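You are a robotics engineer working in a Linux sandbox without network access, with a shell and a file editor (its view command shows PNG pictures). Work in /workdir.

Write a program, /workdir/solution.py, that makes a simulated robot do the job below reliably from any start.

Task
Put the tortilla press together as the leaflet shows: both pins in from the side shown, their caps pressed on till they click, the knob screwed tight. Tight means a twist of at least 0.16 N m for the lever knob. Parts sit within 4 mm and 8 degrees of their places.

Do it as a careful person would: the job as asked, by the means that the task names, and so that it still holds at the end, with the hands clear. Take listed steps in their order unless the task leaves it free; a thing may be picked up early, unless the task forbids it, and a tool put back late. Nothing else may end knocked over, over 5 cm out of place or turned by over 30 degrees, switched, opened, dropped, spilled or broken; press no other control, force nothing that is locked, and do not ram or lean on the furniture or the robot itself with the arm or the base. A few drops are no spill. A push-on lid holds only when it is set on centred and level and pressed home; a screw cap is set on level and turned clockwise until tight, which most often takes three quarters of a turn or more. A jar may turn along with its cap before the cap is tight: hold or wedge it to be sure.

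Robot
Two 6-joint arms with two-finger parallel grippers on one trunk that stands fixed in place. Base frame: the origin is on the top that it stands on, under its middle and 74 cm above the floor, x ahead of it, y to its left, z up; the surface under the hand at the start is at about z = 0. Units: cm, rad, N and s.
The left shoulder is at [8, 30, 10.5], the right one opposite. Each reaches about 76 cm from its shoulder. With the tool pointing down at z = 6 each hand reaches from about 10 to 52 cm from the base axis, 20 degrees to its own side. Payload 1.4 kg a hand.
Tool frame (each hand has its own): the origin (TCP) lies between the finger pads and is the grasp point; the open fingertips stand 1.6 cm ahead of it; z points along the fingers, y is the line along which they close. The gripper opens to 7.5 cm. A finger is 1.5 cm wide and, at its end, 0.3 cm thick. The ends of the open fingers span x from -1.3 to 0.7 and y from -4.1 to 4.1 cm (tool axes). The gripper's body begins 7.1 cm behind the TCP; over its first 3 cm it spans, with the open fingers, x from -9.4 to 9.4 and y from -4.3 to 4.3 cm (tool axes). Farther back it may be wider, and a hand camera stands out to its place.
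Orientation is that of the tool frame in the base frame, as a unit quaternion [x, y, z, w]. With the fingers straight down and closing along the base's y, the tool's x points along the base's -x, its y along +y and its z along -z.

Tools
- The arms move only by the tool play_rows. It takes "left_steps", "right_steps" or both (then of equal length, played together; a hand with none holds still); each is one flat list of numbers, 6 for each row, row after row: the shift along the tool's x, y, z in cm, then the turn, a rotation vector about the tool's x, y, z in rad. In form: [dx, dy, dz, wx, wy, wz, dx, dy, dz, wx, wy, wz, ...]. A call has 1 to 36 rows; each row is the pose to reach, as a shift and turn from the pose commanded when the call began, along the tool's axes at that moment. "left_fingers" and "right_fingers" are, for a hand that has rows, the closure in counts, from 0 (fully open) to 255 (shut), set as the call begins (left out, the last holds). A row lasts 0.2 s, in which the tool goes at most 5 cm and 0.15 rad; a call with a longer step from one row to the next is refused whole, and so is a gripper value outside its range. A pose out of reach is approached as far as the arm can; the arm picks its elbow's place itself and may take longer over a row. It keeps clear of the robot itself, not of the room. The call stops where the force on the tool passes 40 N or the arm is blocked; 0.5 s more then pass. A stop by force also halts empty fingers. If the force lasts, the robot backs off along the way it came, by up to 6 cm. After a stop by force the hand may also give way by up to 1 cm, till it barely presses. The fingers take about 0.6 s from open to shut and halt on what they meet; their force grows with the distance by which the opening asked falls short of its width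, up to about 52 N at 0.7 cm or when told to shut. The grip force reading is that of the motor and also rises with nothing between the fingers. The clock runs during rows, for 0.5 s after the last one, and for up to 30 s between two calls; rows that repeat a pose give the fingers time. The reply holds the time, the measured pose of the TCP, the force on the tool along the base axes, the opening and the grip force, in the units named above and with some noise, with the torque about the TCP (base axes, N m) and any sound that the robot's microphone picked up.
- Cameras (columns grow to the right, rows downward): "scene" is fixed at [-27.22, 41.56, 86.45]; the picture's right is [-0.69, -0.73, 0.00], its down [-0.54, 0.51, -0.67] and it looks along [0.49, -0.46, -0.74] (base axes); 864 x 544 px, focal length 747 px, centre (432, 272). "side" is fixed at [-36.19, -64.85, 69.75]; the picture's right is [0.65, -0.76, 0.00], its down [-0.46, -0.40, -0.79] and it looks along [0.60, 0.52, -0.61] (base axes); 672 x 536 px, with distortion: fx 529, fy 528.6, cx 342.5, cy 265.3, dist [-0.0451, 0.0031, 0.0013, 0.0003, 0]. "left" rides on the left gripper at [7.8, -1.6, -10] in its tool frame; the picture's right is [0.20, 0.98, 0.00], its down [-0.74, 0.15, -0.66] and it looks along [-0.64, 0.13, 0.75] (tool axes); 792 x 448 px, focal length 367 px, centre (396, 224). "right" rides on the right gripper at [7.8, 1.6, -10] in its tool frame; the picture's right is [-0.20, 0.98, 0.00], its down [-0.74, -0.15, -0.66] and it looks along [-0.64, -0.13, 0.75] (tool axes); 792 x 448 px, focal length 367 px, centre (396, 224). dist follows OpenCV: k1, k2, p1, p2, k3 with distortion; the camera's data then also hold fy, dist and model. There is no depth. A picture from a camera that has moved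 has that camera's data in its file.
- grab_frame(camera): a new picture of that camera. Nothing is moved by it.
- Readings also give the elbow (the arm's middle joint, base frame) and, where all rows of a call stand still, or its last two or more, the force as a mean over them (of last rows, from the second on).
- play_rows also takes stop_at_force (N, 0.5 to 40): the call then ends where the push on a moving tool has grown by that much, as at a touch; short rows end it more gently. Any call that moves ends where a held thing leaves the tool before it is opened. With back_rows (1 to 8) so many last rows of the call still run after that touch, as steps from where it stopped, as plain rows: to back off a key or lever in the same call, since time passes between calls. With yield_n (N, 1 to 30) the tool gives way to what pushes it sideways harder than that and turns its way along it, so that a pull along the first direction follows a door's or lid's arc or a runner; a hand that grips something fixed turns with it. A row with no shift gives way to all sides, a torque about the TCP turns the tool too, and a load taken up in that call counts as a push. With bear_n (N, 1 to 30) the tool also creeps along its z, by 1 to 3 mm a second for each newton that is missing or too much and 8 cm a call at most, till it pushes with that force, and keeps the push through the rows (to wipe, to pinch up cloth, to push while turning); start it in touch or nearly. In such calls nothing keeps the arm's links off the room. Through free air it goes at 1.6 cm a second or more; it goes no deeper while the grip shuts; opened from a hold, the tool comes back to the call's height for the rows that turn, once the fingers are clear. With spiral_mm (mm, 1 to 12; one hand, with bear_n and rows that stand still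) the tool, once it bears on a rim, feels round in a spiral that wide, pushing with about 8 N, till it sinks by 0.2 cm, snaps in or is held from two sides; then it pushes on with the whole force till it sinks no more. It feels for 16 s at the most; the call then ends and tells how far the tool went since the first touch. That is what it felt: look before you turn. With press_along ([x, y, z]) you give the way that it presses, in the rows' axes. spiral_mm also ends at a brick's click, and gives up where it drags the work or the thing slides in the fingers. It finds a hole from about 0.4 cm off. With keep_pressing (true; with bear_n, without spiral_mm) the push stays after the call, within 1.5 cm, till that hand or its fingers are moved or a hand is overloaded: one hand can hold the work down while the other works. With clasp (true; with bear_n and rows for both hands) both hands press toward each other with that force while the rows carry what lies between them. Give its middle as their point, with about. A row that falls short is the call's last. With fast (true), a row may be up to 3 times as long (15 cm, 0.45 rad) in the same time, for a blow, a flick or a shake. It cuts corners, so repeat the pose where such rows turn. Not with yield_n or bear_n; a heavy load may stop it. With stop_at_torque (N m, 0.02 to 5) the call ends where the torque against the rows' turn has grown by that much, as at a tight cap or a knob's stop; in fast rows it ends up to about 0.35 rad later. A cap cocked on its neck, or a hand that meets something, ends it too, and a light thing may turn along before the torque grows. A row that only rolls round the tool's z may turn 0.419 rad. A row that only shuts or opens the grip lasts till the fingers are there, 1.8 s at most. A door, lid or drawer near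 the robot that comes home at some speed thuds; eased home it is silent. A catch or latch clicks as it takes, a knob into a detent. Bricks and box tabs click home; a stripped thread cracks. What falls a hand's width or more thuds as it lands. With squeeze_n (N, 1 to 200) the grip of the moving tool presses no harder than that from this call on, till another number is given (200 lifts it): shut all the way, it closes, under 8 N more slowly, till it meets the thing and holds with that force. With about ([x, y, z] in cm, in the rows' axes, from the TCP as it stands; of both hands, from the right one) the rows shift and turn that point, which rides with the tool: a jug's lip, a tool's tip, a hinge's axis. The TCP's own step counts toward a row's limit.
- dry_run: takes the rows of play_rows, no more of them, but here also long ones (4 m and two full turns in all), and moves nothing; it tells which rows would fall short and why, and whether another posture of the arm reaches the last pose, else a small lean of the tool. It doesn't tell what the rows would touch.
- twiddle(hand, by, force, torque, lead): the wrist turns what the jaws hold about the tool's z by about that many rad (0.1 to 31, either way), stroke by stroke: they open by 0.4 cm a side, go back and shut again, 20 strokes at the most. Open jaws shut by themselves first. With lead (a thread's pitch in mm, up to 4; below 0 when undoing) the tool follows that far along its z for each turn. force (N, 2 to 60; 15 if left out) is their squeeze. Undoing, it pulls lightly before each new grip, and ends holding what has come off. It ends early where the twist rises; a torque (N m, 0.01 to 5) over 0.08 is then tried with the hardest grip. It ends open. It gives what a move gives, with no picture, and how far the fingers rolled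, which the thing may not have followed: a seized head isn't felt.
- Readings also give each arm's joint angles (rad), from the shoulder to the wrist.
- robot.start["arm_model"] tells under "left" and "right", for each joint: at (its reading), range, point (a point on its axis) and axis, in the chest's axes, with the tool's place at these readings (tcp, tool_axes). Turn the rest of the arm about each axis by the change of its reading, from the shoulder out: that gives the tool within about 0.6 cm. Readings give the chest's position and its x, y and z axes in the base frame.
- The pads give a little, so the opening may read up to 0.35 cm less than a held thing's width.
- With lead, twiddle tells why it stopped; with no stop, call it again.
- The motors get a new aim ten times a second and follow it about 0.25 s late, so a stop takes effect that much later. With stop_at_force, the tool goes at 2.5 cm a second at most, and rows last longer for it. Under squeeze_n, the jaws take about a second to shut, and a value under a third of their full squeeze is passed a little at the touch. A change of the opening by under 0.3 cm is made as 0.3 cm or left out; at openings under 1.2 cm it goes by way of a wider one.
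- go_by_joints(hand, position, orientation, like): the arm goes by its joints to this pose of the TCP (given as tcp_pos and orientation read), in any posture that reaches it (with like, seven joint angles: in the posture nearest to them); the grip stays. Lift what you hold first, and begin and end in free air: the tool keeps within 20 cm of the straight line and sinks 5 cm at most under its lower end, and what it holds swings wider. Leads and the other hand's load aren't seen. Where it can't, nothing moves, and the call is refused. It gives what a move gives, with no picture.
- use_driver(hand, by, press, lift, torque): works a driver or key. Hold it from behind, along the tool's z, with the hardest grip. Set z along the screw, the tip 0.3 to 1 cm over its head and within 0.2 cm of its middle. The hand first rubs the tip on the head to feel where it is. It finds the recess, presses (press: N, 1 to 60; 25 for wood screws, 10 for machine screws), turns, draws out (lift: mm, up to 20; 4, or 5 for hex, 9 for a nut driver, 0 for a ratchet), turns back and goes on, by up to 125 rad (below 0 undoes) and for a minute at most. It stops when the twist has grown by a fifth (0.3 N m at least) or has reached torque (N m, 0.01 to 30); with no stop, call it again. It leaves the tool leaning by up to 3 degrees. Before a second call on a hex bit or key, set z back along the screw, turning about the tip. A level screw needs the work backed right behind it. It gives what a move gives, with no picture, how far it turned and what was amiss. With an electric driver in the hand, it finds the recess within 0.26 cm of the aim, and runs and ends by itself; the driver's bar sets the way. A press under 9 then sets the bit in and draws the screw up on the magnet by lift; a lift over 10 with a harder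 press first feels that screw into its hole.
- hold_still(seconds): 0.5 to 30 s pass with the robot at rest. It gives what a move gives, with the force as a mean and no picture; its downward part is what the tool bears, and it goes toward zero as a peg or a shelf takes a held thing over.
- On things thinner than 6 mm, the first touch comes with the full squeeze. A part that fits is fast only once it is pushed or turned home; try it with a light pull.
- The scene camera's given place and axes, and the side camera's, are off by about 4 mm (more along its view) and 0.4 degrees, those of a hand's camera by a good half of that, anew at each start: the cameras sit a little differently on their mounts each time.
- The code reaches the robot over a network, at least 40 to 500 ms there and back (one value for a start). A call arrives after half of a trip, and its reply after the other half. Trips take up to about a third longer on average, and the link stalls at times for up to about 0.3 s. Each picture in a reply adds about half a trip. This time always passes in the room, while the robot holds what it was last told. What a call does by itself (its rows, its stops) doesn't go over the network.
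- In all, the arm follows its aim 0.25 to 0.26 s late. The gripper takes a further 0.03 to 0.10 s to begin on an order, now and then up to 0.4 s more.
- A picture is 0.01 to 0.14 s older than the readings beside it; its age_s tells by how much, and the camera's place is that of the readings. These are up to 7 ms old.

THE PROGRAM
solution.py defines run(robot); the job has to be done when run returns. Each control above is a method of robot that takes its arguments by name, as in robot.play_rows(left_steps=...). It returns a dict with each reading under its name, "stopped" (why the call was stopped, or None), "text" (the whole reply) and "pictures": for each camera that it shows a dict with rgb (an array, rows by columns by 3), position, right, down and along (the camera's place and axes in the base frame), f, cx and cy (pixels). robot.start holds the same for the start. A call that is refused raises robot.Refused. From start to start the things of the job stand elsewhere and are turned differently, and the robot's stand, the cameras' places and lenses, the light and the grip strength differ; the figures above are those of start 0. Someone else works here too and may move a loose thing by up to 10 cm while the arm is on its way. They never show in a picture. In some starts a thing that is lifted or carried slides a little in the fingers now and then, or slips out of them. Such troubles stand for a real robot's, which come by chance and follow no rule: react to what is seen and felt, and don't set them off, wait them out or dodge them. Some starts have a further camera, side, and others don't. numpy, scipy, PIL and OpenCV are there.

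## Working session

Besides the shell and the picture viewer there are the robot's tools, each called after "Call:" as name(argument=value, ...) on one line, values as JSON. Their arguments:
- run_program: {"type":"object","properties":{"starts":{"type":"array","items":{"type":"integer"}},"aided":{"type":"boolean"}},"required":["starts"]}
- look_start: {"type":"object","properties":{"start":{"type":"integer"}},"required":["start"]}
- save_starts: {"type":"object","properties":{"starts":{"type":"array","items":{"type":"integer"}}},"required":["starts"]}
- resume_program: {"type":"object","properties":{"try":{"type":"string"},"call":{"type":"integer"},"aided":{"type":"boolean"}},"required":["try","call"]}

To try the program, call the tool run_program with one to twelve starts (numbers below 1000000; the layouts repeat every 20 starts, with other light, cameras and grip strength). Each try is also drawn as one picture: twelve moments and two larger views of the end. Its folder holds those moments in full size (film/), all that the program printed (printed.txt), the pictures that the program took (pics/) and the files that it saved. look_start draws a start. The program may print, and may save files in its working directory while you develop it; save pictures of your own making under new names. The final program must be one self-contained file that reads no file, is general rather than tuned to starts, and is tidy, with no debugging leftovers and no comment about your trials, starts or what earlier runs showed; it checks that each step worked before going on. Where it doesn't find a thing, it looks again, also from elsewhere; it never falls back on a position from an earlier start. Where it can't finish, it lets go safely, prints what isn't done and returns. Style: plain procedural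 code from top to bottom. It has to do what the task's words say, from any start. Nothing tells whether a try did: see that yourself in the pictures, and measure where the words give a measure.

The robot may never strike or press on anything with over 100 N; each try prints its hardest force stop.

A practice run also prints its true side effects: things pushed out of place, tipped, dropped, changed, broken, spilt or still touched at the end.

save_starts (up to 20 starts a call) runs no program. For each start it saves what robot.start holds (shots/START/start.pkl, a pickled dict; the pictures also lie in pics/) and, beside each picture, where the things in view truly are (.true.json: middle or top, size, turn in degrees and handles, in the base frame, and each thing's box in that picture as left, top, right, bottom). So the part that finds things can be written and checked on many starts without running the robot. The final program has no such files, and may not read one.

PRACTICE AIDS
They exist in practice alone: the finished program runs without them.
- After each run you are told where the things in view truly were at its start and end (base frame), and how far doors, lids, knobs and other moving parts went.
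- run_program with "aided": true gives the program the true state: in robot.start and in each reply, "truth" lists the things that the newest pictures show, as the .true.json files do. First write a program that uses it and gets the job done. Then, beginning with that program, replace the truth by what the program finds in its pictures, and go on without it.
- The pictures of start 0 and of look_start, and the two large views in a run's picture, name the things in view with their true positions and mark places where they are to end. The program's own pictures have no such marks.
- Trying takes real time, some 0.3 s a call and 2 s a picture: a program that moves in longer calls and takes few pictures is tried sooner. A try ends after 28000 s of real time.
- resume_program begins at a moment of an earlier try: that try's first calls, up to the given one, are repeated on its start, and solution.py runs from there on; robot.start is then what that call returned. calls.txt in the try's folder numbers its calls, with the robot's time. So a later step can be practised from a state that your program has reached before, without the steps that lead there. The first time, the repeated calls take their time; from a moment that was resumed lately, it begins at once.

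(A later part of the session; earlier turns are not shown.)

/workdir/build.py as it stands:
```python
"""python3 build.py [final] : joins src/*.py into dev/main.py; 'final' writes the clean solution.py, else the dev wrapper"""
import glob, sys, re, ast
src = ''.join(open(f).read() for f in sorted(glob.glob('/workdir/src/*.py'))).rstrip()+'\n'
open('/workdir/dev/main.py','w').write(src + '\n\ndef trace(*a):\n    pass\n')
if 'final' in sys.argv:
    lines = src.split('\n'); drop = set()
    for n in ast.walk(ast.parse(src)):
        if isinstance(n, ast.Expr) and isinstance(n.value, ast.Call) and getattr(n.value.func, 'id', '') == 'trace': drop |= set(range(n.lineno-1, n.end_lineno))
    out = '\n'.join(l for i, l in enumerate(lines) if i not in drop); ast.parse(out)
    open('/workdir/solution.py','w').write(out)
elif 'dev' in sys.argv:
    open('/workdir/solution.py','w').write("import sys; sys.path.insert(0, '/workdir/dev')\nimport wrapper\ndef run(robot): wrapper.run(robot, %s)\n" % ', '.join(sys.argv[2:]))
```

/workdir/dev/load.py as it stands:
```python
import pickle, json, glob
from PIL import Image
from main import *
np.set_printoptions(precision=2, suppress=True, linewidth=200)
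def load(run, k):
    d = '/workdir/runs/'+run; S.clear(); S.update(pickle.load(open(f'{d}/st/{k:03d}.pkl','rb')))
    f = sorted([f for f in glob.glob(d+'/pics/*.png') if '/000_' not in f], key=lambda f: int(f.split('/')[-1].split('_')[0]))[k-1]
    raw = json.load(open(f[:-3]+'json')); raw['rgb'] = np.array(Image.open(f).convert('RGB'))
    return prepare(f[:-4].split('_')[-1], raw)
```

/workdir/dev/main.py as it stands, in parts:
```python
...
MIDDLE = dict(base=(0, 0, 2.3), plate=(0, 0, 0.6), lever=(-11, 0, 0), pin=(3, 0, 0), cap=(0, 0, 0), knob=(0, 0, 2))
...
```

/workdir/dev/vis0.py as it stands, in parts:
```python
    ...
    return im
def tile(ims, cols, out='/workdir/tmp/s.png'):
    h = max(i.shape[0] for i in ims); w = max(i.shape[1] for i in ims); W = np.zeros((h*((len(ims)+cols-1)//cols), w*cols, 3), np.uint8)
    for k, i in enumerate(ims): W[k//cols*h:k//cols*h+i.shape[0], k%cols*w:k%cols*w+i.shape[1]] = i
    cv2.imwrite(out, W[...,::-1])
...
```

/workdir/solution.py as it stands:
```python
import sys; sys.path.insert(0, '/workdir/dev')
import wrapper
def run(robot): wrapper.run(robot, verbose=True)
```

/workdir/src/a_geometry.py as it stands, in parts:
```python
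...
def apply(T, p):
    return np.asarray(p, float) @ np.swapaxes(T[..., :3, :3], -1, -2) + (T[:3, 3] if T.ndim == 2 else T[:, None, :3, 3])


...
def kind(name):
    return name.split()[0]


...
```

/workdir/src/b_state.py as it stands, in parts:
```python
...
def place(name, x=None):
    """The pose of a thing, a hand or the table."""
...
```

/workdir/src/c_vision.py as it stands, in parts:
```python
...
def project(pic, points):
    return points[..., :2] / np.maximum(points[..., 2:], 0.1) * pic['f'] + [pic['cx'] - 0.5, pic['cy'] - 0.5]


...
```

```bash
cd /workdir; python3 build.py dev "verbose=False"; cat solution.py
```

```text
import sys; sys.path.insert(0, '/workdir/dev')
import wrapper
def run(robot): wrapper.run(robot, verbose=False)
```

Call:
run_program(starts=[19,0,1,8,22,29,32,33], aided=true)

```text
start 19: the program ran to its end; ended at 973 s after 377 calls; force stops 0; side effects: tp cap0 is still touched; picture: runs/007_start19/film.png
truly, at the start (base frame, cm): press base middle [37.6, -0.1, 3.9], turned -56.0 degrees; upper press plate middle [40.3, 31.5, 2.0], turned -90.0 degrees; press lever middle [34.8, -23.5, 1.9], turned -88.0 degrees; hinge pin middle [40.1, -34.8, 1.3], turned -100.0 degrees; hinge pin middle [46.1, -34.6, 1.3], turned -99.0 degrees; lever knob middle [19.9, -36.4, 2.3], turned 82.0 degrees; pin cap middle [24.2, 28.5, 1.3], turned 172.0 degrees; pin cap middle [24.2, 22.0, 1.3], turned 172.0 degrees; blue plate tray middle [36.2, 29.5, 0.8], turned -90.0 degrees; blue lever tray middle [35.4, -30.5, 0.8], turned -88.0 degrees; yellow t-shirt middle [34.8, -58.0, 3.9], its own corners (two of the hem, then the upper outer ends) [[34.1, -62.9, 0.6], [35.8, -58.4, 0.5], [42.9, -52.7, 0.5],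 [24.2, -59.7, 0.5]], the middle of its top edge [33.8, -53.8, 1.1], 18% lying open; pink washing basket middle [34.2, 58.0, 3.5], turned -90.0 degrees; teal t-shirt middle [33.9, 58.7, 4.0], its own corners (two of the hem, then the upper outer ends) [[34.1, 50.9, 0.5], [33.9, 57.4, 0.5], [43.0, 63.5, 0.5], [26.0, 52.9, 0.5]], the middle of its top edge [35.5, 66.0, 1.6], 18% lying open; blue washing basket middle [34.2, -58.0, 3.5], turned -90.0 degrees; orange napkin middle [58.6, 58.0, 2.0], its own corners [[50.4, 63.6, 0.5], [53.0, 50.0, 0.5], [64.2, 49.1, 2.7], [67.5, 66.1, 2.2]], 31% lying open; white linen basket middle [58.9, 58.0, 2.3], turned -90.0 degrees
truly, at the end (base frame, cm): press base middle [29.7, 4.8, 3.9], turned -129.0 degrees; upper press plate middle [28.6, 5.7, 4.1], turned -130.0 degrees; press lever middle [34.8, -23.5, 1.9], turned -88.0 degrees; hinge pin middle [40.1, -34.8, 1.3], turned -100.0 degrees; hinge pin middle [21.7, 11.2, 3.4], turned -40.0 degrees; lever knob middle [19.9, -36.4, 2.3], turned 82.0 degrees; pin cap middle [21.0, 11.2, 5.2], turned -134.0 degrees; pin cap middle [24.2, 21.9, 1.3], turned 172.0 degrees; blue plate tray middle [36.2, 29.5, 0.8], turned -90.0 degrees; press leaflet middle [63.8, 0.0, 13.3], turned -90.0 degrees
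Trouble (fit the first cap): the cap did not click
Trouble (fit the first cap): the cap did not click
Trouble (fit the first cap): the cap did not click
Trouble (fit the first cap): the cap and the base were not seen together
Not done: fit the first cap, fit the lever, fit the second pin, fit the second cap, fit the knob

start 0: the program ran to its end; ended at 1184 s after 495 calls; force stops 0; side effects: tp pin1 is still touched; picture: runs/007_start0/film.png
truly, at the start (base frame, cm): press base middle [29.6, -12.1, 3.9], turned -55.0 degrees; upper press plate middle [35.4, 24.0, 2.0], turned -144.0 degrees; press lever middle [30.3, -35.0, 1.9], turned -90.0 degrees; hinge pin middle [35.3, -46.4, 1.3], turned -101.0 degrees; hinge pin middle [41.3, -46.3, 1.3], turned -101.0 degrees; lever knob middle [15.8, -47.6, 2.3], turned 31.0 degrees; pin cap middle [19.2, 18.5, 1.3], turned 171.0 degrees; pin cap middle [19.2, 12.0, 1.3], turned 171.0 degrees; blue plate tray middle [31.2, 19.5, 0.8], turned -90.0 degrees; blue lever tray middle [30.8, -42.0, 0.8], turned -90.0 degrees; teal t-shirt middle [28.9, 48.7, 4.0], its own corners (two of the hem, then the upper outer ends) [[29.1, 40.9, 0.5], [28.9, 47.4, 0.5], [38.0, 53.5, 0.5], [21.0, 42.9, 0.5]], the middle of its top edge [30.5, 56.0, 1.6], 18% lying open; pink washing basket middle [29.2, 48.0, 3.5], turned -90.0 degrees; orange napkin middle [53.6, 48.0, 2.0], its own corners [[45.4, 53.6, 0.5], [48.0, 40.0, 0.5], [59.2, 39.1, 2.7], [62.5, 56.1, 2.2]], 31% lying open; white linen basket middle [53.9, 48.0, 2.3], turned -90.0 degrees; press leaflet middle [58.8, -10.0, 13.3], turned -90.0 degrees; yellow t-shirt middle [29.8, -68.0, 3.9], its own corners (two of the hem, then the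 upper outer ends) [[29.1, -72.9, 0.6], [30.8, -68.4, 0.5], [37.9, -62.7, 0.5], [19.2, -69.7, 0.5]], the middle of its top edge [28.8, -63.8, 1.1], 18% lying open
truly, at the end (base frame, cm): press base middle [27.8, -5.2, 3.9], turned -92.0 degrees; upper press plate middle [26.2, -5.2, 4.0], turned -91.0 degrees; press lever middle [30.3, -35.0, 1.9], turned -90.0 degrees; hinge pin middle [35.3, -46.4, 1.3], turned -101.0 degrees; hinge pin middle [17.3, -11.6, 3.9], turned -72.0 degrees; lever knob middle [15.8, -47.6, 2.3], turned 31.0 degrees; pin cap middle [19.2, 18.5, 1.3], turned 172.0 degrees; pin cap middle [19.2, 12.0, 1.3], turned 172.0 degrees; blue plate tray middle [31.2, 19.5, 0.8], turned -90.0 degrees; blue lever tray middle [30.8, -42.0, 0.8], turned -90.0 degrees; press leaflet middle [58.8, -10.0, 13.3], turned -90.0 degrees
Trouble (fit the first pin): the pin stuck in its hinge
Trouble (fit the first pin): the pin did not find its bore
Trouble (fit the first pin): the pin did not find its bore
Trouble (fit the first pin): the pin did not find its bore
Not done: fit the first pin, fit the first cap, fit the lever, fit the second pin, fit the second cap, fit the knob

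start 1: the program ran to its end; ended at 767 s after 340 calls; force stops 0; side effects: none; picture: runs/007_start1/film.png
truly, at the start (base frame, cm): press base middle [26.8, 8.5, 3.9], turned 87.0 degrees; upper press plate middle [37.1, 36.6, 2.0], turned 36.0 degrees; press lever middle [34.9, -13.2, 1.9], turned -93.0 degrees; hinge pin middle [39.3, -24.9, 1.3], turned -104.0 degrees; hinge pin middle [45.3, -25.2, 1.3], turned -104.0 degrees; lever knob middle [20.3, -28.1, 2.3], turned -108.0 degrees; pin cap middle [22.6, 38.0, 1.3], turned 178.0 degrees; pin cap middle [23.2, 31.6, 1.3], turned 178.0 degrees; blue lever tray middle [35.0, -20.2, 0.8], turned -93.0 degrees; blue plate tray middle [34.4, 40.2, 0.8], turned -85.0 degrees; yellow t-shirt middle [34.8, -48.0, 3.9], its own corners (two of the hem, then the upper outer ends) [[34.1, -52.9, 0.6], [35.8, -48.4, 0.5], [42.9, -42.7, 0.5], [24.2, -49.7, 0.5]], the middle of its top edge [33.8, -43.8, 1.1], 18% lying open; blue washing basket middle [34.2, -48.0, 3.5], turned -90.0 degrees; green dish towel middle [58.8, -48.4, 2.2], its own corners [[67.5, -41.9, 0.5], [50.7, -39.2, 0.5], [50.3, -53.8, 0.5], [67.5, -56.2, 0.5]], 25% lying open; grey linen basket middle [58.9, -48.0, 2.3], turned -90.0 degrees; press leaflet middle [63.8, 10.0, 13.3], turned -90.0 degrees; pink washing basket middle [34.2, 68.0, 3.5], turned -90.0 degrees
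truly, at the end (base frame, cm): press base middle [26.7, 4.3, 3.9], turned -87.0 degrees; upper press plate middle [25.2, 4.2, 4.0], turned -87.0 degrees; press lever middle [25.6, 4.2, 7.1], turned -86.0 degrees; hinge pin middle [37.0, 4.9, 6.5], turned -176.0 degrees; lever knob middle [20.3, -28.1, 2.3], turned -108.0 degrees; pin cap middle [16.2, 7.4, 3.3], turned 4.0 degrees; pin cap middle [36.7, 8.6, 6.5], turned -166.0 degrees; blue plate tray middle [34.4, 40.2, 0.8], turned -85.0 degrees; blue lever tray middle [35.0, -20.2, 0.8], turned -93.0 degrees; yellow t-shirt middle [34.8, -48.0, 3.9], its own corners (two of the hem, then the upper outer ends) [[34.1, -52.9, 0.6], [35.8, -48.4, 0.5], [42.9, -42.7, 0.5], [24.2, -49.7, 0.5]], the middle of its top edge [33.8, -43.8, 1.1], 18% lying open; blue washing basket middle [34.2, -48.0, 3.5], turned -90.0 degrees; green dish towel middle [58.8, -48.4, 2.2], its own corners [[67.5, -41.9, 0.5], [50.7, -39.2, 0.5], [50.3, -53.8, 0.5], [67.5, -56.2, 0.5]], 25% lying open; grey linen basket middle [58.9, -48.0, 2.3], turned -90.0 degrees; teal t-shirt middle [33.9, 68.7, 4.0], its own corners (two of the hem, then the upper outer ends) [[34.1, 60.9, 0.5], [33.9, 67.4, 0.5], [43.0, 73.5, 0.5], [26.0, 62.9, 0.5]], the middle of its top edge [35.5, 76.0, 1.6], 18% lying open; pink washing basket middle [34.2, 68.0, 3.5], turned -90.0 degrees; press leaflet middle [63.8, 10.0, 13.3], turned -90.0 degrees
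Trouble (fit the first cap): the cap and the base were not seen together
Trouble (fit the knob): the place for the knob is out of reach
Trouble (fit the knob): the place for the knob is out of reach
Trouble (fit the knob): the place for the knob is out of reach
Trouble (fit the knob): the place for the knob is out of reach
Not done: fit the knob

start 8: the program ran to its end; ended at 1076 s after 428 calls; force stops 0; side effects: tp pin0 is still touched; picture: runs/007_start8/film.png
truly, at the start (base frame, cm): press base middle [22.0, -7.3, 3.9], turned -114.0 degrees; upper press plate middle [44.0, 28.4, 2.0], turned -9.0 degrees; press lever middle [35.1, -29.4, 1.9], turned -90.0 degrees; hinge pin middle [40.0, -40.9, 1.3], turned -102.0 degrees; hinge pin middle [46.0, -40.9, 1.3], turned -102.0 degrees; lever knob middle [20.2, -47.3, 2.3], turned -85.0 degrees; pin cap middle [24.2, 23.5, 1.3], turned 171.0 degrees; pin cap middle [24.2, 17.0, 1.3], turned 171.0 degrees; blue plate tray middle [36.2, 24.5, 0.8], turned -90.0 degrees; blue lever tray middle [35.5, -36.4, 0.8], turned -90.0 degrees; teal t-shirt middle [33.9, 53.7, 4.0], its own corners (two of the hem, then the upper outer ends) [[34.1, 45.9, 0.5], [33.9, 52.4, 0.5], [43.0, 58.5, 0.5], [26.0, 47.9, 0.5]], the middle of its top edge [35.5, 61.0, 1.6], 18% lying open; pink washing basket middle [34.2, 53.0, 3.5], turned -90.0 degrees; orange napkin middle [58.6, 53.0, 2.0], its own corners [[50.4, 58.6, 0.5], [53.0, 45.0, 0.5], [64.2, 44.1, 2.7], [67.5, 61.1, 2.2]], 31% lying open; white linen basket middle [58.9, 53.0, 2.3], turned -90.0 degrees; press leaflet middle [63.9, -6.3, 13.3], turned -90.0 degrees; yellow t-shirt middle [34.8, -63.0, 3.9], its own corners (two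 of the hem, then the upper outer ends) [[34.1, -67.9, 0.6], [35.8, -63.4, 0.5], [42.9, -57.7, 0.5], [24.2, -64.7, 0.5]], the middle of its top edge [33.8, -58.8, 1.1], 18% lying open
truly, at the end (base frame, cm): press base middle [25.9, -3.5, 3.9], turned -93.0 degrees; upper press plate middle [24.3, -3.4, 4.0], turned -93.0 degrees; press lever middle [35.1, -29.4, 1.9], turned -90.0 degrees; hinge pin middle [15.2, -9.6, 3.9], turned -83.0 degrees; hinge pin middle [46.0, -40.9, 1.3], turned -102.0 degrees; lever knob middle [20.2, -47.3, 2.3], turned -85.0 degrees; pin cap middle [24.2, 23.4, 1.3], turned 172.0 degrees; pin cap middle [24.2, 16.9, 1.3], turned 172.0 degrees; blue plate tray middle [36.2, 24.5, 0.8], turned -90.0 degrees; blue lever tray middle [35.5, -36.4, 0.8], turned -90.0 degrees
Trouble (fit the first pin): the pin stuck in its hinge
Trouble (fit the first pin): the pin stuck in its hinge
Trouble (fit the first pin): the pin stuck in its hinge
Trouble (fit the first pin): the pin did not find its bore
Not done: fit the first pin, fit the first cap, fit the lever, fit the second pin, fit the second cap, fit the knob

start 22: the program ran to its end; ended at 1111 s after 455 calls; force stops 0; side effects: tp cap0 is still touched; tp pin1 is still touched; picture: runs/007_start22/film.png
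truly, at the start (base frame, cm): press base middle [24.9, 1.1, 3.9], turned -76.0 degrees; upper press plate middle [38.1, 29.5, 2.0], turned -138.0 degrees; press lever middle [34.8, -24.0, 1.9], turned -88.0 degrees; hinge pin middle [40.2, -35.3, 1.3], turned -100.0 degrees; hinge pin middle [46.2, -35.1, 1.3], turned -100.0 degrees; lever knob middle [21.7, -42.8, 2.3], turned 47.0 degrees; pin cap middle [22.7, 28.2, 1.3], turned 175.0 degrees; pin cap middle [23.1, 21.7, 1.3], turned 175.0 degrees; blue plate tray middle [34.6, 29.9, 0.8], turned -87.0 degrees; blue lever tray middle [35.5, -31.0, 0.8], turned -88.0 degrees; yellow t-shirt middle [34.8, -58.0, 3.9], its own corners (two of the hem, then the upper outer ends) [[34.1, -62.9, 0.6], [35.8, -58.4, 0.5], [42.9, -52.7, 0.5], [24.2, -59.7, 0.5]], the middle of its top edge [33.8, -53.8, 1.1], 18% lying open; pink washing basket middle [34.2, 58.0, 3.5], turned -90.0 degrees; teal t-shirt middle [33.9, 58.7, 4.0], its own corners (two of the hem, then the upper outer ends) [[34.1, 50.9, 0.5], [33.9, 57.4, 0.5], [43.0, 63.5, 0.5], [26.0, 52.9, 0.5]], the middle of its top edge [35.5, 66.0, 1.6], 18% lying open; blue washing basket middle [34.2, -58.0, 3.5], turned -90.0 degrees; orange napkin middle [58.6, 58.0, 2.0], its own corners [[50.4, 63.6, 0.5], [53.0, 50.0, 0.5], [64.2, 49.1, 2.7], [67.5, 66.1, 2.2]], 31% lying open; white linen basket middle [58.9, 58.0, 2.3], turned -90.0 degrees
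truly, at the end (base frame, cm): press base middle [24.3, 6.2, 5.2], turned -106.0 degrees; upper press plate middle [22.8, 6.4, 5.5], turned -107.0 degrees; press lever middle [34.8, -24.0, 1.9], turned -88.0 degrees; hinge pin middle [40.2, -35.3, 1.3], turned -100.0 degrees; hinge pin middle [14.4, 8.9, 6.0], turned 160.0 degrees; lever knob middle [21.7, -42.8, 2.3], turned 47.0 degrees; pin cap middle [16.2, 13.3, 5.8], turned -54.0 degrees; blue plate tray middle [34.6, 29.9, 0.8], turned -87.0 degrees; blue lever tray middle [35.5, -31.0, 0.8], turned -88.0 degrees
Trouble (fit the first cap): the cap did not find its pin
Trouble (fit the first cap): the cap did not find its pin
Trouble (fit the first cap): the cap and the base were not seen together
Trouble (fit the first cap): the cap and the base were not seen together
Not done: fit the first cap, fit the lever, fit the second pin, fit the second cap, fit the knob

start 29: the program ran to its end; ended at 564 s after 253 calls; force stops 0; side effects: tp pin1 is still touched; picture: runs/007_start29/film.png
truly, at the start (base frame, cm): press base middle [41.1, -5.2, 3.9], turned -19.0 degrees; upper press plate middle [41.1, 21.1, 2.0], turned 109.0 degrees; press lever middle [34.3, -28.6, 1.9], turned -93.0 degrees; hinge pin middle [38.7, -40.3, 1.3], turned -105.0 degrees; hinge pin middle [44.7, -40.6, 1.3], turned -105.0 degrees; lever knob middle [20.7, -41.7, 2.3], turned -42.0 degrees; pin cap middle [24.2, 23.5, 1.3], turned 172.0 degrees; pin cap middle [24.2, 17.0, 1.3], turned 172.0 degrees; blue plate tray middle [36.2, 24.5, 0.8], turned -90.0 degrees; blue lever tray middle [34.4, -35.6, 0.8], turned -93.0 degrees; teal t-shirt middle [33.9, 53.7, 4.0], its own corners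 (two of the hem, then the upper outer ends) [[34.1, 45.9, 0.5], [33.9, 52.4, 0.5], [43.0, 58.5, 0.5], [26.0, 47.9, 0.5]], the middle of its top edge [35.5, 61.0, 1.6], 18% lying open; pink washing basket middle [34.2, 53.0, 3.5], turned -90.0 degrees; orange napkin middle [58.6, 53.0, 2.0], its own corners [[50.4, 58.6, 0.5], [53.0, 45.0, 0.5], [64.2, 44.1, 2.7], [67.5, 61.1, 2.2]], 31% lying open; white linen basket middle [58.9, 53.0, 2.3], turned -90.0 degrees; press leaflet middle [63.8, -5.0, 13.3], turned -90.0 degrees; yellow t-shirt middle [34.8, -63.0, 3.9], its own corners (two of the hem, then the upper outer ends) [[34.1, -67.9, 0.6], [35.8, -63.4, 0.5], [42.9, -57.7, 0.5], [24.2, -64.7, 0.5]], the middle of its top edge [33.8, -58.8, 1.1], 18% lying open
truly, at the end (base frame, cm): press base middle [27.1, -3.2, 3.9], turned -94.0 degrees; upper press plate middle [25.6, -3.1, 4.0], turned -94.0 degrees; press lever middle [34.3, -28.6, 1.9], turned -93.0 degrees; hinge pin middle [38.7, -40.3, 1.3], turned -105.0 degrees; hinge pin middle [16.4, -10.2, 3.5], turned -94.0 degrees; lever knob middle [20.7, -41.7, 2.3], turned -42.0 degrees; pin cap middle [24.2, 23.5, 1.3], turned 172.0 degrees; pin cap middle [24.2, 17.0, 1.3], turned 172.0 degrees; blue plate tray middle [36.2, 24.5, 0.8], turned -90.0 degrees; teal t-shirt middle [33.9, 53.7, 4.0], its own corners (two of the hem, then the upper outer ends) [[34.1, 45.9, 0.5], [33.9, 52.4, 0.5], [43.0, 58.5, 0.5], [26.0, 47.9, 0.5]], the middle of its top edge [35.5, 61.0, 1.6], 18% lying open; pink washing basket middle [34.2, 53.0, 3.5], turned -90.0 degrees; blue lever tray middle [34.4, -35.6, 0.8], turned -93.0 degrees; orange napkin middle [58.6, 53.0, 2.0], its own corners [[50.4, 58.6, 0.5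], [53.0, 45.0, 0.5], [64.2, 44.1, 2.7], [67.5, 61.1, 2.2]], 31% lying open; white linen basket middle [58.9, 53.0, 2.3], turned -90.0 degrees
Trouble (fit the first pin): the pin and the base were not seen together
Trouble (fit the first pin): the pin stuck in its hinge
Trouble (fit the first pin): the pin stuck in its hinge
Trouble (fit the first pin): the pin and the base were not seen together
Not done: fit the first pin, fit the first cap, fit the lever, fit the second pin, fit the second cap, fit the knob

start 32: the program ran to its end; ended at 376 s after 197 calls; force stops 0; side effects: tp plate is still touched; picture: runs/007_start32/film.png
truly, at the start (base frame, cm): press base middle [33.6, 9.3, 3.9], turned -113.0 degrees; upper press plate middle [40.4, 42.8, 2.0], turned 111.0 degrees; press lever middle [34.3, -14.2, 1.9], turned -95.0 degrees; hinge pin middle [38.3, -26.0, 1.3], turned -107.0 degrees; hinge pin middle [44.2, -26.5, 1.3], turned -107.0 degrees; lever knob middle [19.2, -28.3, 2.3], turned -132.0 degrees; pin cap middle [24.2, 38.5, 1.3], turned 171.0 degrees; pin cap middle [24.2, 32.0, 1.3], turned 171.0 degrees; blue plate tray middle [36.2, 39.5, 0.8], turned -90.0 degrees; blue lever tray middle [34.2, -21.2, 0.8], turned -95.0 degrees; yellow t-shirt middle [34.8, -48.0, 3.9], its own corners (two of the hem, then the upper outer ends) [[34.1, -52.9, 0.6], [35.8, -48.4, 0.5], [42.9, -42.7, 0.5], [24.2, -49.7, 0.5]], the middle of its top edge [33.8, -43.8, 1.1], 18% lying open; blue washing basket middle [34.2, -48.0, 3.5], turned -90.0 degrees; green dish towel middle [58.8, -48.4, 2.2], its own corners [[67.5, -41.9, 0.5], [50.7, -39.2, 0.5], [50.3, -53.8, 0.5], [67.5, -56.2, 0.5]], 25% lying open; grey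 linen basket middle [58.9, -48.0, 2.3], turned -90.0 degrees; press leaflet middle [63.8, 10.0, 13.3], turned -90.0 degrees; pink washing basket middle [34.2, 68.0, 3.5], turned -90.0 degrees
truly, at the end (base frame, cm): press base middle [27.5, 4.4, 3.9], turned -85.0 degrees; upper press plate middle [29.3, 4.4, 10.4], turned 95.0 degrees; press lever middle [34.3, -14.2, 1.9], turned -95.0 degrees; hinge pin middle [38.3, -26.0, 1.3], turned -107.0 degrees; hinge pin middle [44.2, -26.5, 1.3], turned -107.0 degrees; lever knob middle [19.2, -28.3, 2.3], turned -132.0 degrees; pin cap middle [24.2, 38.5, 1.3], turned 172.0 degrees; pin cap middle [24.2, 32.0, 1.3], turned 172.0 degrees; blue lever tray middle [34.2, -21.2, 0.8], turned -95.0 degrees; press leaflet middle [63.8, 10.0, 13.3], turned -90.0 degrees; blue plate tray middle [36.2, 39.5, 0.8], turned -90.0 degrees
Trouble (set the base out): the base did not come to its place
Trouble (fit the plate): the plate and the base were not seen together
Trouble (fit the plate): the plate and the base were not seen together
Trouble (fit the plate): the plate and the base were not seen together
Trouble (fit the plate): the plate and the base were not seen together
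Not done: fit the plate, fit the first pin, fit the first cap, fit the lever, fit the second pin, fit the second cap, fit the knob

start 33: the program ran to its end; ended at 899 s after 358 calls; force stops 0; side effects: tp pin0 is still touched; tp cap1 is still touched; picture: runs/007_start33/film.png
truly, at the start (base frame, cm): press base middle [25.2, -10.3, 3.9], turned -59.0 degrees; upper press plate middle [36.1, 16.1, 2.0], turned -80.0 degrees; press lever middle [30.4, -32.8, 1.9], turned -89.0 degrees; hinge pin middle [35.5, -44.2, 1.3], turned -101.0 degrees; hinge pin middle [41.5, -44.1, 1.3], turned -101.0 degrees; lever knob middle [21.6, -46.6, 2.3], turned -41.0 degrees; pin cap middle [19.2, 18.5, 1.3], turned 172.0 degrees; pin cap middle [19.2, 12.0, 1.3], turned 172.0 degrees; yellow t-shirt middle [29.8, -68.0, 3.9], its own corners (two of the hem, then the upper outer ends) [[29.1, -72.9, 0.6], [30.8, -68.4, 0.5], [37.9, -62.7, 0.5], [19.2, -69.7, 0.5]], the middle of its top edge [28.8, -63.8, 1.1], 18% lying open; blue washing basket middle [29.2, -68.0, 3.5], turned -90.0 degrees; blue plate tray middle [31.2, 19.5, 0.8], turned -90.0 degrees; teal t-shirt middle [28.9, 48.7, 4.0], its own corners (two of the hem, then the upper outer ends) [[29.1, 40.9, 0.5], [28.9, 47.4, 0.5], [38.0, 53.5, 0.5], [21.0, 42.9, 0.5]], the middle of its top edge [30.5, 56.0, 1.6], 18% lying open; pink washing basket middle [29.2, 48.0, 3.5], turned -90.0 degrees; orange napkin middle [53.6, 48.0, 2.0], its own corners [[45.4, 53.6, 0.5], [48.0, 40.0, 0.5], [59.2, 39.1, 2.7], [62.5, 56.1, 2.2]], 31% lying open; white linen basket middle [53.9, 48.0, 2.3], turned -90.0 degrees; blue lever tray middle [31.0, -39.8, 0.8], turned -89.0 degrees
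truly, at the end (base frame, cm): press base middle [23.2, -3.4, 5.2], turned -108.0 degrees; upper press plate middle [21.7, -3.0, 5.6], turned -108.0 degrees; press lever middle [30.4, -32.8, 1.9], turned -89.0 degrees; hinge pin middle [13.3, -0.3, 6.0], turned 171.0 degrees; hinge pin middle [41.5, -44.1, 1.3], turned -101.0 degrees; lever knob middle [21.6, -46.6, 2.3], turned -41.0 degrees; pin cap middle [19.2, 18.4, 1.3], turned 172.0 degrees; pin cap middle [15.0, 3.4, 5.7], turned -61.0 degrees; blue plate tray middle [31.2, 19.5, 0.8], turned -90.0 degrees; blue lever tray middle [31.0, -39.8, 0.8], turned -89.0 degrees; press leaflet middle [58.8, -10.0, 13.3], turned -90.0 degrees
Trouble (fit the first cap): the cap did not find its pin
Trouble (fit the first cap): the cap and the base were not seen together
Trouble (fit the first cap): the cap and the base were not seen together
Trouble (fit the first cap): the cap and the base were not seen together
Not done: fit the first cap, fit the lever, fit the second pin, fit the second cap, fit the knob
```

```bash
cd /workdir; cat > dev/lg.sh <<'E'
#!/bin/bash
# lg.sh RUN from to : compact log
awk -v a=$2 -v b=$3 '$1>=a && $1<=b' /workdir/runs/$1/log.txt | grep -v " fingers " | sed -e 's/ [0-9]*s  */ /' -e 's/obs //' -e 's/\([ [\/-]\)0\./\1./g' -e 's/  */ /g' | cut -c1-${4:-170}
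E
chmod +x dev/lg.sh; grep -h "STAGE\|TROUBLE" runs/007_start{0,8}/log.txt; dev/lg.sh 007_start0 20 32;  dev/lg.sh 007_start0 90 175
```

```text
1 1s STAGE find the base wall 1 cpu 1
31 51s STAGE set the base out wall 98 cpu 22
48 83s STAGE fit the plate wall 146 cpu 26
84 163s STAGE fit the first pin wall 252 cpu 37
141 284s TROUBLE the pin stuck in its hinge
261 588s TROUBLE the pin did not find its bore
385 903s TROUBLE the pin did not find its bore
494 1183s TROUBLE the pin did not find its bore
495 1184s STAGE end wall 2175 cpu 90
1 1s STAGE find the base wall 1 cpu 1
32 61s STAGE set the base out wall 105 cpu 21
65 132s STAGE fit the plate wall 197 cpu 30
102 226s STAGE fit the first pin wall 328 cpu 40
158 358s TROUBLE the pin stuck in its hinge
203 470s TROUBLE the pin stuck in its hinge
319 776s TROUBLE the pin stuck in its hinge
427 1074s TROUBLE the pin did not find its bore
428 1076s STAGE end wall 1852 cpu 97
21 p12 l plate .70/.70/.68/.40/.70 new sur 1 d .12 .7 r 25 err[-1.12 .28 .05] yaw .2
25 p15 r lever .63/.63/.36/.52/.63 new sur 6 d 1.97 1.2 r 25 err[-.29 .52 -.02] yaw .5
29 p18 r knob .63/.54/.63 new sur 5 d .42 2.8 r 18 err[-.49 .11 .04]
30 p19 s base .58 sur 5 d 1.29 .6 r 116 err[-.33 .72 -.02] yaw .7
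30 p19 s plate .58 sur 3 d 1.05 .5 r 108 err[-1.14 .38 .05] yaw .5
30 p19 s lever .63 sur 4 d 1.40 .4 r 128 err[-.03 .53 -.05] yaw .7
31 STAGE set the base out wall 98 cpu 22
91 p35 r pin 1 .58/.59 sur 2 d .34 1.1 r 19 err[-.11 .17 -.03]
93 p36 r pin 1 .59/.59 sur 1 d .09 .3 r 17 err[-.17 .16 -.03]
98 grasp right pin 1 [.10 -.06 -.05] [.41 1.26 -.02] gap 1.64 51.90
100 p37 r pin 1 .63/.63 sur 1 d .08 1.5 r 16 err[-.10 .37 -.12]
103 p38 r pin 1 .39/.47 LOOSE sur 2 d .28 3.7 r 16 err[-.38 .68 -.36]
103 p38 r base .55/.55 sur 4 d .18 .3 r 26 err[-.44 .78 -.01] yaw .2
105 p39 r base .55/.55 sur 5 d .15 .2 r 26 err[-.44 .79 -.01] yaw .2
105 p39 r pin 1 .44/.47 sur 2 d .06 .2 r 16 err[-.42 .76 -.30]
107 p40 l base .58/.58 sur 6 d .35 .7 r 23 err[-.48 .75 -.01] yaw .2
107 p40 l pin 1 .45/.57 LOOSE sur 1 d .07 5.7 r 31 err[-.46 .63 .07]
109 p41 l base .54/.54 sur 1 d .16 .3 r 25 err[-.50 .75 -.01] yaw .2
109 p41 l pin 1 .50/.54 sur 1 d .05 .7 r 29 err[-.50 .59 .05]
115 feel [.00 .00] [-.08 1.00 .08]
116 p42 r pin 1 .38/.50 LOOSE sur 1 d .11 5.3 r 16 err[-.45 .71 -.43]
117 p43 l base .52/.52 sur 1 d .04 .1 r 25 err[-.53 .75 -.01] yaw .3
119 p44 l base .53/.53 sur 1 d .02 .0 r 25 err[-.53 .74 -.01] yaw .3
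119 push 0 [-.02 2.07 -.75] [-.95 .03 -.14]
121 p45 l base .53/.53 sur 0 d .02 .0 r 25 err[-.54 .74 -.01] yaw .3
121 push 0 [-.05 2.56 -.78] [-2.14 -.13 -.29]
123 p46 l base .54/.54 sur 0 d .01 .0 r 25 err[-.54 .74 -.01] yaw .3
123 push 0 [.01 3.05 -.79] [-2.06 -.05 -.29]
125 p47 l base .54/.54 sur 0 d .01 .0 r 25 err[-.54 .74 -.01] yaw .3
125 push 0 [-.05 3.18 -.86] [-2.85 -.27 -.37]
127 p48 l base .53/.54 sur 0 d .01 .0 r 25 err[-.54 .74 -.01] yaw .3
127 push 1 [-.05 3.38 -.81] [-2.70 .07 -.28]
129 p49 l base .54/.54 sur 0 d .01 .0 r 25 err[-.54 .74 -.01] yaw .3
129 push 2 [-.10 3.49 -.82] [-2.98 -.61 -.30]
131 p50 l base .54/.54 sur 0 d .01 .0 r 25 err[-.54 .74 -.01] yaw .3
131 push 3 [-.08 3.59 -.81] [-2.82 -.60 -.31]
133 p51 l base .54/.54 sur 0 d .01 .0 r 25 err[-.54 .73 -.01] yaw .3
133 push 4 [-.07 3.65 -.84] [-3.08 -.20 -.37]
135 p52 l base .54/.54 sur 0 d .01 .0 r 25 err[-.55 .73 -.01] yaw .3
135 push 5 [-.02 3.67 -.82] [-3.01 .21 -.10]
137 p53 l base .54/.54 sur 0 d .01 .0 r 25 err[-.55 .73 -.01] yaw 1.3
137 push 6 [.01 3.71 -.83] [-3.25 .12 -.19]
139 p54 l base .54/.54 sur 0 d .01 .0 r 25 err[-.55 .73 -.01] yaw 1.3
139 push 7 [-.08 3.79 -.75] [-3.00 .04 -.20]
141 p55 l base .54/.54 sur 0 d .01 .0 r 25 err[-.55 .73 -.01] yaw 1.3
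141 push 8 [-.09 3.93 -.79] [-3.21 -.54 -.38]
141 TROUBLE the pin stuck in its hinge
145 p56 l base .53/.53 sur 1 d .13 .2 r 29 err[-.55 .73 -.01] yaw 1.3
148 p57 r pin 1 .40/.47 LOOSE sur 2 d .29 .5 r 17 err[-.37 .91 -.79]
148 p57 r base .55/.55 sur 3 d .11 .2 r 27 err[-.52 .73 -.01] yaw 1.3
150 p58 r base .55/.55 sur 0 d .00 .1 r 26 err[-.52 .73 -.01] yaw 1.3
150 p58 r pin 1 .50/.50 sur 1 d .01 .4 r 17 err[-.50 .91 -.69]
152 p59 l base .59/.59 sur 4 d .29 .6 r 32 err[-.49 .67 -.02] yaw 1.2
152 p59 l pin 1 .33/.39 LOOSE sur 3 d .60 9.1 r 29 err[-.52 .78 .43]
154 p60 l base .59/.59 sur 5 d .26 .1 r 34 err[-.44 .58 -.03] yaw 1.1
154 p60 l pin 1 .36/.39 sur 1 d .09 .3 r 29 err[-.47 .63 .38]
157 feel [.00 .00] [-.19 .35 -.18]
158 p61 r pin 1 .36/.50 LOOSE sur 4 d .40 6.7 r 16 err[-.34 .57 -.36]
164 feel [.00 .14] [-.23 .11 -.20]
165 p62 r pin 1 .49/.49 sur 1 d .10 .6 r 16 err[-.33 .73 -.43]
171 feel [-.12 .07] [-.30 .18 -.12]
172 p63 r pin 1 .47/.48 sur 0 d .05 .3 r 16 err[-.34 .81 -.47]
```

```bash
cd /workdir; cat > dev/crop.py <<'E'
"""crop.py name size run:pic ... : raw crops round a thing's believed place (next state) with outline on a second row"""
import sys; sys.path.insert(0,'/workdir/dev')
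from load import *
import os
name, size = sys.argv[1], int(sys.argv[2]); tiles = []
for a in sys.argv[3:]:
    run, k = a.split(':'); k = int(k); pic = load(run, k)
    c = project(pic, apply(inv(pic['pose'])@place(name), MIDDLE[kind(name)]))
    raw = cv2.resize(pic['rgb'][..., ::-1], None, fx=2, fy=2, interpolation=cv2.INTER_CUBIC); ov = cv2.imread(f'/workdir/runs/{run}/ov/{k:03d}.jpg')
    t = np.vstack([cv2.resize(cv2.getRectSubPix(im, (2*size,2*size), tuple(2*c)), (400,400), interpolation=cv2.INTER_CUBIC) for im in (raw, ov)])
    cv2.putText(t, a, (3,14), 0, .5, (0,255,255)); tiles.append(t)
cv2.imwrite('/workdir/tmp/s.png', np.hstack(tiles))
E
export OMP_NUM_THREADS=1; python3 dev/crop.py 'pin 1' 150 007_start0:38 007_start0:42 007_start0:40 007_start0:41
```

```text
(no output)
```

View /workdir/tmp/s.png

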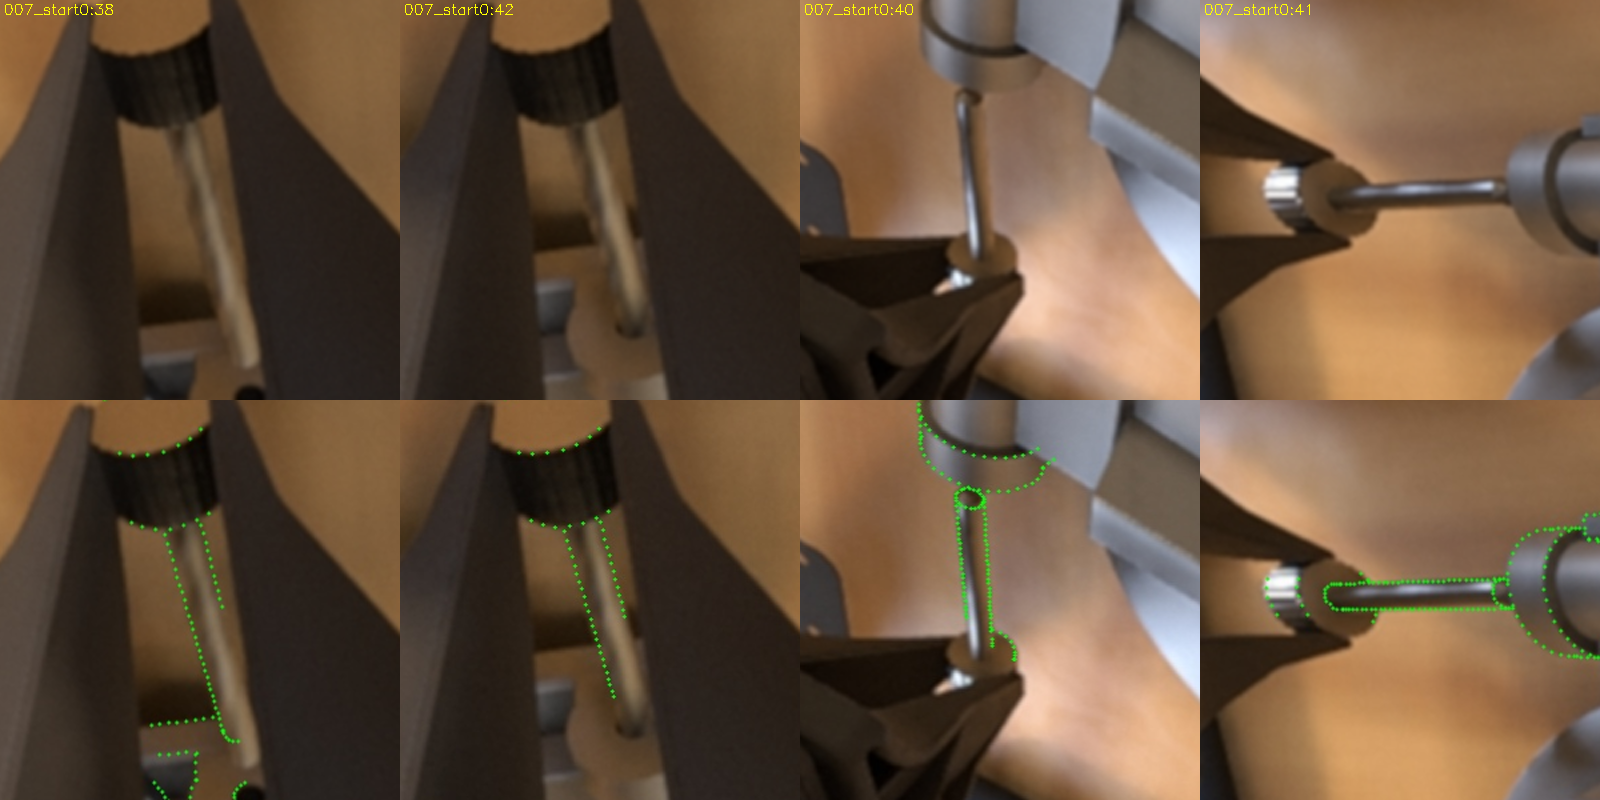

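```bash
cd /workdir; dev/lg.sh 007_start8 112 150 | grep -v " l base\| r base"; echo; grep -h "STAGE\|TROUBLE" runs/007_start29/log.txt;  dev/lg.sh 007_start29 118 175 | grep -v " l base\| r base" | head -50
```

```text
115 grasp right pin 1 [.07 -.01 -.02] [-.12 1.46 .01] gap 1.64 50.20
117 p40 r pin 1 .63/.61 sur 1 d .08 2.0 r 16 err[-1.14 -1.47 -.12]
120 p41 r pin 1 .54/.56 sur 0 d .03 .2 r 16 err[.04 -.06 .20]
122 p42 r pin 1 .50/.50 sur 0 d .03 .2 r 16 err[-.06 -.09 .10]
124 p43 l pin 1 .75/.76 sur 1 d .14 .3 r 39 err[-.14 -.07 .13]
127 p44 l pin 1 .58/.59 sur 3 d .10 .2 r 32 err[-.07 -.13 .10]
130 feel [.00 .00] [.04 .79 -.13]
131 p45 r pin 1 .42/.47 LOOSE sur 0 d .05 1.6 r 16 err[.12 -.09 -.09]
134 push 0 [-.03 1.60 -.78] [-1.63 .70 .03]
136 push 0 [.03 2.14 -.73] [-1.89 .62 -.12]
138 push 0 [-.03 2.53 -.73] [-2.22 .62 -.19]
140 push 1 [-.00 3.01 -.65] [-2.31 .53 -.02]
142 push 0 [.02 3.24 -.65] [-2.56 .46 -.02]
144 push 1 [-.03 3.45 -.66] [-2.77 .71 -.02]
146 push 2 [.02 3.58 -.61] [-2.84 .22 -.34]
148 push 3 [-.10 3.65 -.63] [-2.91 .30 -.10]
150 push 4 [.03 3.65 -.65] [-2.95 .56 -.25]

1 1s STAGE find the base wall 1 cpu 1
32 59s STAGE set the base out wall 111 cpu 24
65 131s STAGE fit the plate wall 208 cpu 33
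117 246s STAGE fit the first pin wall 385 cpu 46
139 288s TROUBLE the pin and the base were not seen together
190 414s TROUBLE the pin stuck in its hinge
243 544s TROUBLE the pin stuck in its hinge
252 561s TROUBLE the pin and the base were not seen together
253 564s STAGE end wall 1012 cpu 86
123 p40 r pin 1 .59/.59/.54/.19/.59 new sur 1 d .20 1.6 r 21 err[-.26 -1.15 -.05]
125 p41 r pin 1 .69/.70 sur 1 d .16 .3 r 20 err[-.33 -1.22 -.06]
127 p42 r pin 1 .70/.70 sur 1 d .10 .4 r 18 err[-.38 -1.24 -.05]
132 grasp right pin 1 [.10 -.00 -.06] [.22 1.84 .16] gap 1.64 50.00
134 p43 r pin 1 .70/.69 sur 2 d .16 2.3 r 16 err[-.32 -1.07 -.06]
137 p44 r pin 1 .60/.60 sur 0 d .03 .1 r 16 err[-.18 .00 .39]
139 p45 r pin 1 .60/.60 sur 0 d .00 .0 r 16 err[-.22 -.16 .30]
139 TROUBLE the pin and the base were not seen together
145 p47 r pin 1 .60/.61 sur 0 d .01 .0 r 16 err[-.18 -.20 .25]
147 p48 r pin 1 .58/.59 sur 0 d .00 .1 r 16 err[-.24 -.08 .30]
150 p49 l pin 1 .38/.58 LOOSE sur 2 d .59 .6 r 31 err[-.33 .05 -.18]
154 p50 l pin 1 .63/.61 sur 6 d .34 1.8 r 28 err[-.15 -.12 -.11]
160 feel [.00 .00] [-.07 .67 -.18]
161 p51 r pin 1 .63/.63 sur 4 d .20 1.4 r 16 err[-.15 -.12 .01]
164 push 0 [-.08 1.70 -.43] [-.58 .20 -.20]
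166 push 0 [-.10 2.29 -.57] [-1.80 .35 -.39]
168 push 0 [-.11 2.73 -.56] [-2.09 .33 -.21]
170 push 0 [-.12 3.00 -.54] [-2.47 .40 -.36]
172 push 1 [-.14 3.51 -.46] [-1.88 .45 -.36]
174 push 0 [-.03 3.64 -.50] [-2.58 .22 -.51]
```

```bash
cd /workdir; for s in 19 22 33; do echo == $s; a=$(grep "STAGE fit the first cap" runs/007_start$s/log.txt | cut -d' ' -f1); dev/lg.sh 007_start$s $((a-22)) $((a)) | grep "feel\|push"; dev/lg.sh 007_start$s $((a+12)) $((a+62)) | head -34; done
```

```text
== 19
117 feel [.00 .00] [-.10 .70 -.09]
121 push 0 [-.04 2.16 -.15] [-.42 .55 -.12]
123 push 0 [-.03 3.37 -.17] [-.37 .61 -.27]
125 push 0 [-.06 4.57 -.13] [-.39 .43 -.25]
127 push 0 [.00 5.40 -.13] [-.40 .58 -.25]
147 grasp left cap 1 [-.07 .80 .47] [-1.87 -.07 .78] gap 1.64 50.70
149 p52 l cap 1 .61/.64 sur 4 d .38 .1 r 14 err[1.11 -.47 .14]
152 p53 l cap 1 .59/.62 sur 1 d .11 .5 r 14 err[.57 .61 .17]
152 p53 l base .60/.60 sur 11 d .33 .4 r 24 err[.53 .03 .02] yaw -.6
154 p54 l base .59/.58 sur 1 d .05 .2 r 23 err[.54 .03 .02] yaw -.7
154 p54 l cap 1 .62/.60 sur 0 d .05 .2 r 14 err[.59 .58 .33]
156 p55 r base .54/.57 sur 31 d .44 1.9 r 26 err[.47 -.00 .01] yaw -.9
156 p55 r cap 1 .19/.52 LOOSE sur 6 d .76 13.4 r 31 err[.46 .02 -.15]
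158 p56 r base .63/.63 sur 1 d .11 .2 r 28 err[.47 .01 .01] yaw -.9
158 p56 r cap 1 .33/.56 LOOSE sur 3 d .60 10.0 r 25 err[.49 .04 .45]
161 home [-.00 .10 .12 .00 .00 -.00]
168 cap [.00 .00] [-.70 -.96 -.56 .03 .03 -.01]
169 press 4 [-.84 -1.35 -.37] [.07 .03 .05] [-1.7, 3.3, -3.1] [-.7, -1.9, 1.2]
170 press 6 [-.97 -1.45 -.34] [.01 .10 .06] [-4.0, 8.8, -4.1] [-.4, -4.8, -.4]
171 press 8 [-1.06 -1.56 -.29] [.05 .12 .10] [-1.5, 7.9, -1.6] [-1.7, -5.9, 1.2]
172 press 10 [-1.08 -1.61 -.27] [.06 .14 .13] [-4.1, 11.8, -4.6] [-2.9, -9.0, .7]
173 press 12 [-1.11 -1.69 -.26] [.06 .15 .13] [-.3, 9.2, 1.3] [.7, -10.7, -1.0]
174 press 14 [-1.11 -1.72 -.22] [.09 .16 .17] [-3.0, 16.3, -4.8] [-2.5, -10.7, -1.2]
175 press 16 [-1.11 -1.78 -.18] [.11 .19 .21] [-1.1, 14.1, -2.7] [-4.1, -15.8, -1.2]
176 press 18 [-1.13 -1.82 -.14] [.11 .20 .22] [-1.8, 17.0, -5.1] [-.8, -15.8, -1.7]
177 press 20 [-1.15 -1.87 -.13] [.12 .23 .24] [-2.8, 19.3, -4.9] [-2.7, -17.8, -1.2]
178 play ['left', 'right'] {} ['stopped in row 2 (left hand): the arm was blocked; the commanded pose is now the measured one']
179 press 22 [-1.09 -1.37 -.30] [.15 -.07 -.20] [1.5, .7, .8] [.3, -.2, -.8]
181 TROUBLE the cap did not click
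185 p57 r base .63/.63 sur 1 d .16 .6 r 28 err[.51 -.06 .01] yaw -.4
187 p58 l cap 1 .47/.54 LOOSE sur 2 d .44 1.6 r 14 err[.57 .37 .07]
187 p58 l base .58/.59 sur 2 d .15 .6 r 23 err[.60 -.07 .01] yaw -.8
190 p59 l base .59/.59 sur 1 d .07 .2 r 23 err[.61 -.06 .01] yaw -.9
190 p59 l cap 1 .57/.60 sur 1 d .03 .7 r 14 err[.61 .35 .25]
192 p60 r base .64/.64 sur 1 d .17 .5 r 25 err[.60 -.06 .01] yaw -.9
192 p60 r cap 1 .51/.52 sur 4 d .24 .7 r 26 err[.60 .14 .20]
== 22
110 feel [.00 .00] [-.11 .59 -.42]
114 push 0 [-.06 2.89 -.25] [.18 .49 .25]
116 push 0 [.02 4.17 -.19] [-.29 .16 -.03]
118 push 0 [-.03 5.05 -.23] [-1.08 .30 -.08]
135 p54 l cap 1 .68/.68 sur 1 d .20 .5 r 17 err[-.24 -.25 -.02]
137 p55 l cap 1 .69/.69 sur 1 d .05 .6 r 15 err[-.21 -.24 -.03]
143 grasp left cap 1 [-.03 .03 .04] [-.31 .63 .19] gap 1.66 54.00
145 p56 l cap 1 .71/.72 sur 2 d .08 3.0 r 14 err[-.22 -.25 -.05]
148 p57 l cap 1 .70/.73 sur 0 d .03 .7 r 14 err[.01 -.03 .01]
148 p57 l base .66/.66 sur 2 d .10 .4 r 24 err[.02 -.11 -.01] yaw -.1
150 p58 l base .62/.62 sur 1 d .05 .0 r 23 err[.03 -.12 -.01] yaw -.1
150 p58 l cap 1 .73/.73 sur 0 d .02 .2 r 14 err[-.01 -.01 .06]
152 p59 r base .47/.47 sur 3 d .35 .6 r 22 err[.03 -.11 -.00] yaw -.1
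152 p59 r cap 1 .00/.00 UNSEEN sur 0 d .00 .0 r 31 err[.02 -.13 .07]
155 p60 r base .68/.69 sur 3 d .18 .1 r 24 err[.02 -.10 -.00] yaw -.1
155 p60 r cap 1 .45/.49 sur 1 d .04 .1 r 23 err[-.01 -.09 .06]
157 p61 r base .62/.62 sur 6 d .29 .3 r 28 err[.01 -.09 -.00] yaw -.2
157 p61 r cap 1 .42/.42 sur 0 d .00 .0 r 25 err[-.03 -.08 .06]
162 home [.01 -.04 -.08 .00 .00 -.00]
169 cap [.00 .00] [-.25 -.07 -.42 .06 .01 .01]
170 p62 l cap 1 .70/.70 sur 0 d .00 .2 r 14 err[-.10 -.03 .09]
175 cap [.00 .16] [-.26 -.04 -.34 .06 .01 .01]
176 p63 l cap 1 .71/.71 sur 0 d .00 .1 r 14 err[-.01 -.01 .15]
183 cap [-.14 .08] [-.41 -.08 -.37 .05 .01 .01]
184 p64 l cap 1 .71/.73 sur 0 d .00 .1 r 14 err[-.13 -.05 .11]
== 33
117 feel [.00 .00] [-.06 .30 -.07]
121 feel [.00 .14] [-.08 .74 .10]
125 push 0 [-.10 1.75 -.07] [-.52 .26 .09]
127 push 0 [-.11 2.94 -.09] [-.66 .25 .10]
129 push 0 [-.13 4.08 -.09] [-.65 .24 .10]
131 push 0 [-.18 5.16 -.06] [-.79 .22 .26]
149 grasp left cap 1 [.02 -.04 .04] [.11 .53 .13] gap 1.66 53.90
151 p54 l cap 1 .56/.53 sur 3 d .10 4.5 r 14 err[.47 .00 -.01]
160 p55 l cap 1 .77/.77 sur 2 d .42 .7 r 17 err[.56 .36 -.03]
162 p56 l cap 1 .78/.78 sur 2 d .11 .3 r 15 err[.64 .40 -.03]
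166 grasp left cap 1 [.01 .00 .07] [.06 -.12 .07] gap 1.64 54.00
168 p57 l cap 1 .60/.59 sur 1 d .10 .7 r 14 err[.70 .29 -.01]
170 p58 l cap 1 .57/.58 sur 1 d .02 .6 r 14 err[.29 .35 .08]
170 p58 l base .58/.58 sur 3 d .20 .2 r 24 err[.34 -.17 -.01] yaw -.1
172 p59 l base .58/.58 sur 3 d .03 .2 r 23 err[.35 -.18 -.01] yaw -.2
172 p59 l cap 1 .55/.59 sur 0 d .04 .3 r 14 err[.40 .24 .25]
174 p60 r base .59/.59 sur 2 d .10 .4 r 23 err[.36 -.19 -.01] yaw -.2
174 p60 r cap 1 .36/.44 LOOSE sur 1 d .35 .4 r 30 err[.29 .09 -.05]
177 p61 r base .52/.53 sur 12 d .53 .9 r 25 err[.31 -.12 -.01] yaw -.2
177 p61 r cap 1 .27/.44 LOOSE sur 1 d .48 3.4 r 21 err[.25 -.15 .33]
180 home [-.03 .14 .18 .01 .00 .00]
184 cap [.00 .00] [-.28 -.63 -.72 .04 .01 .00]
185 p62 l cap 1 .49/.60 LOOSE sur 1 d .35 6.2 r 14 err[.26 .04 .14]
192 cap [.00 .16] [-.60 -.43 -.25 .04 .02 -.01]
193 p63 l cap 1 .54/.55 sur 0 d .08 .0 r 14 err[.27 .12 .18]
```

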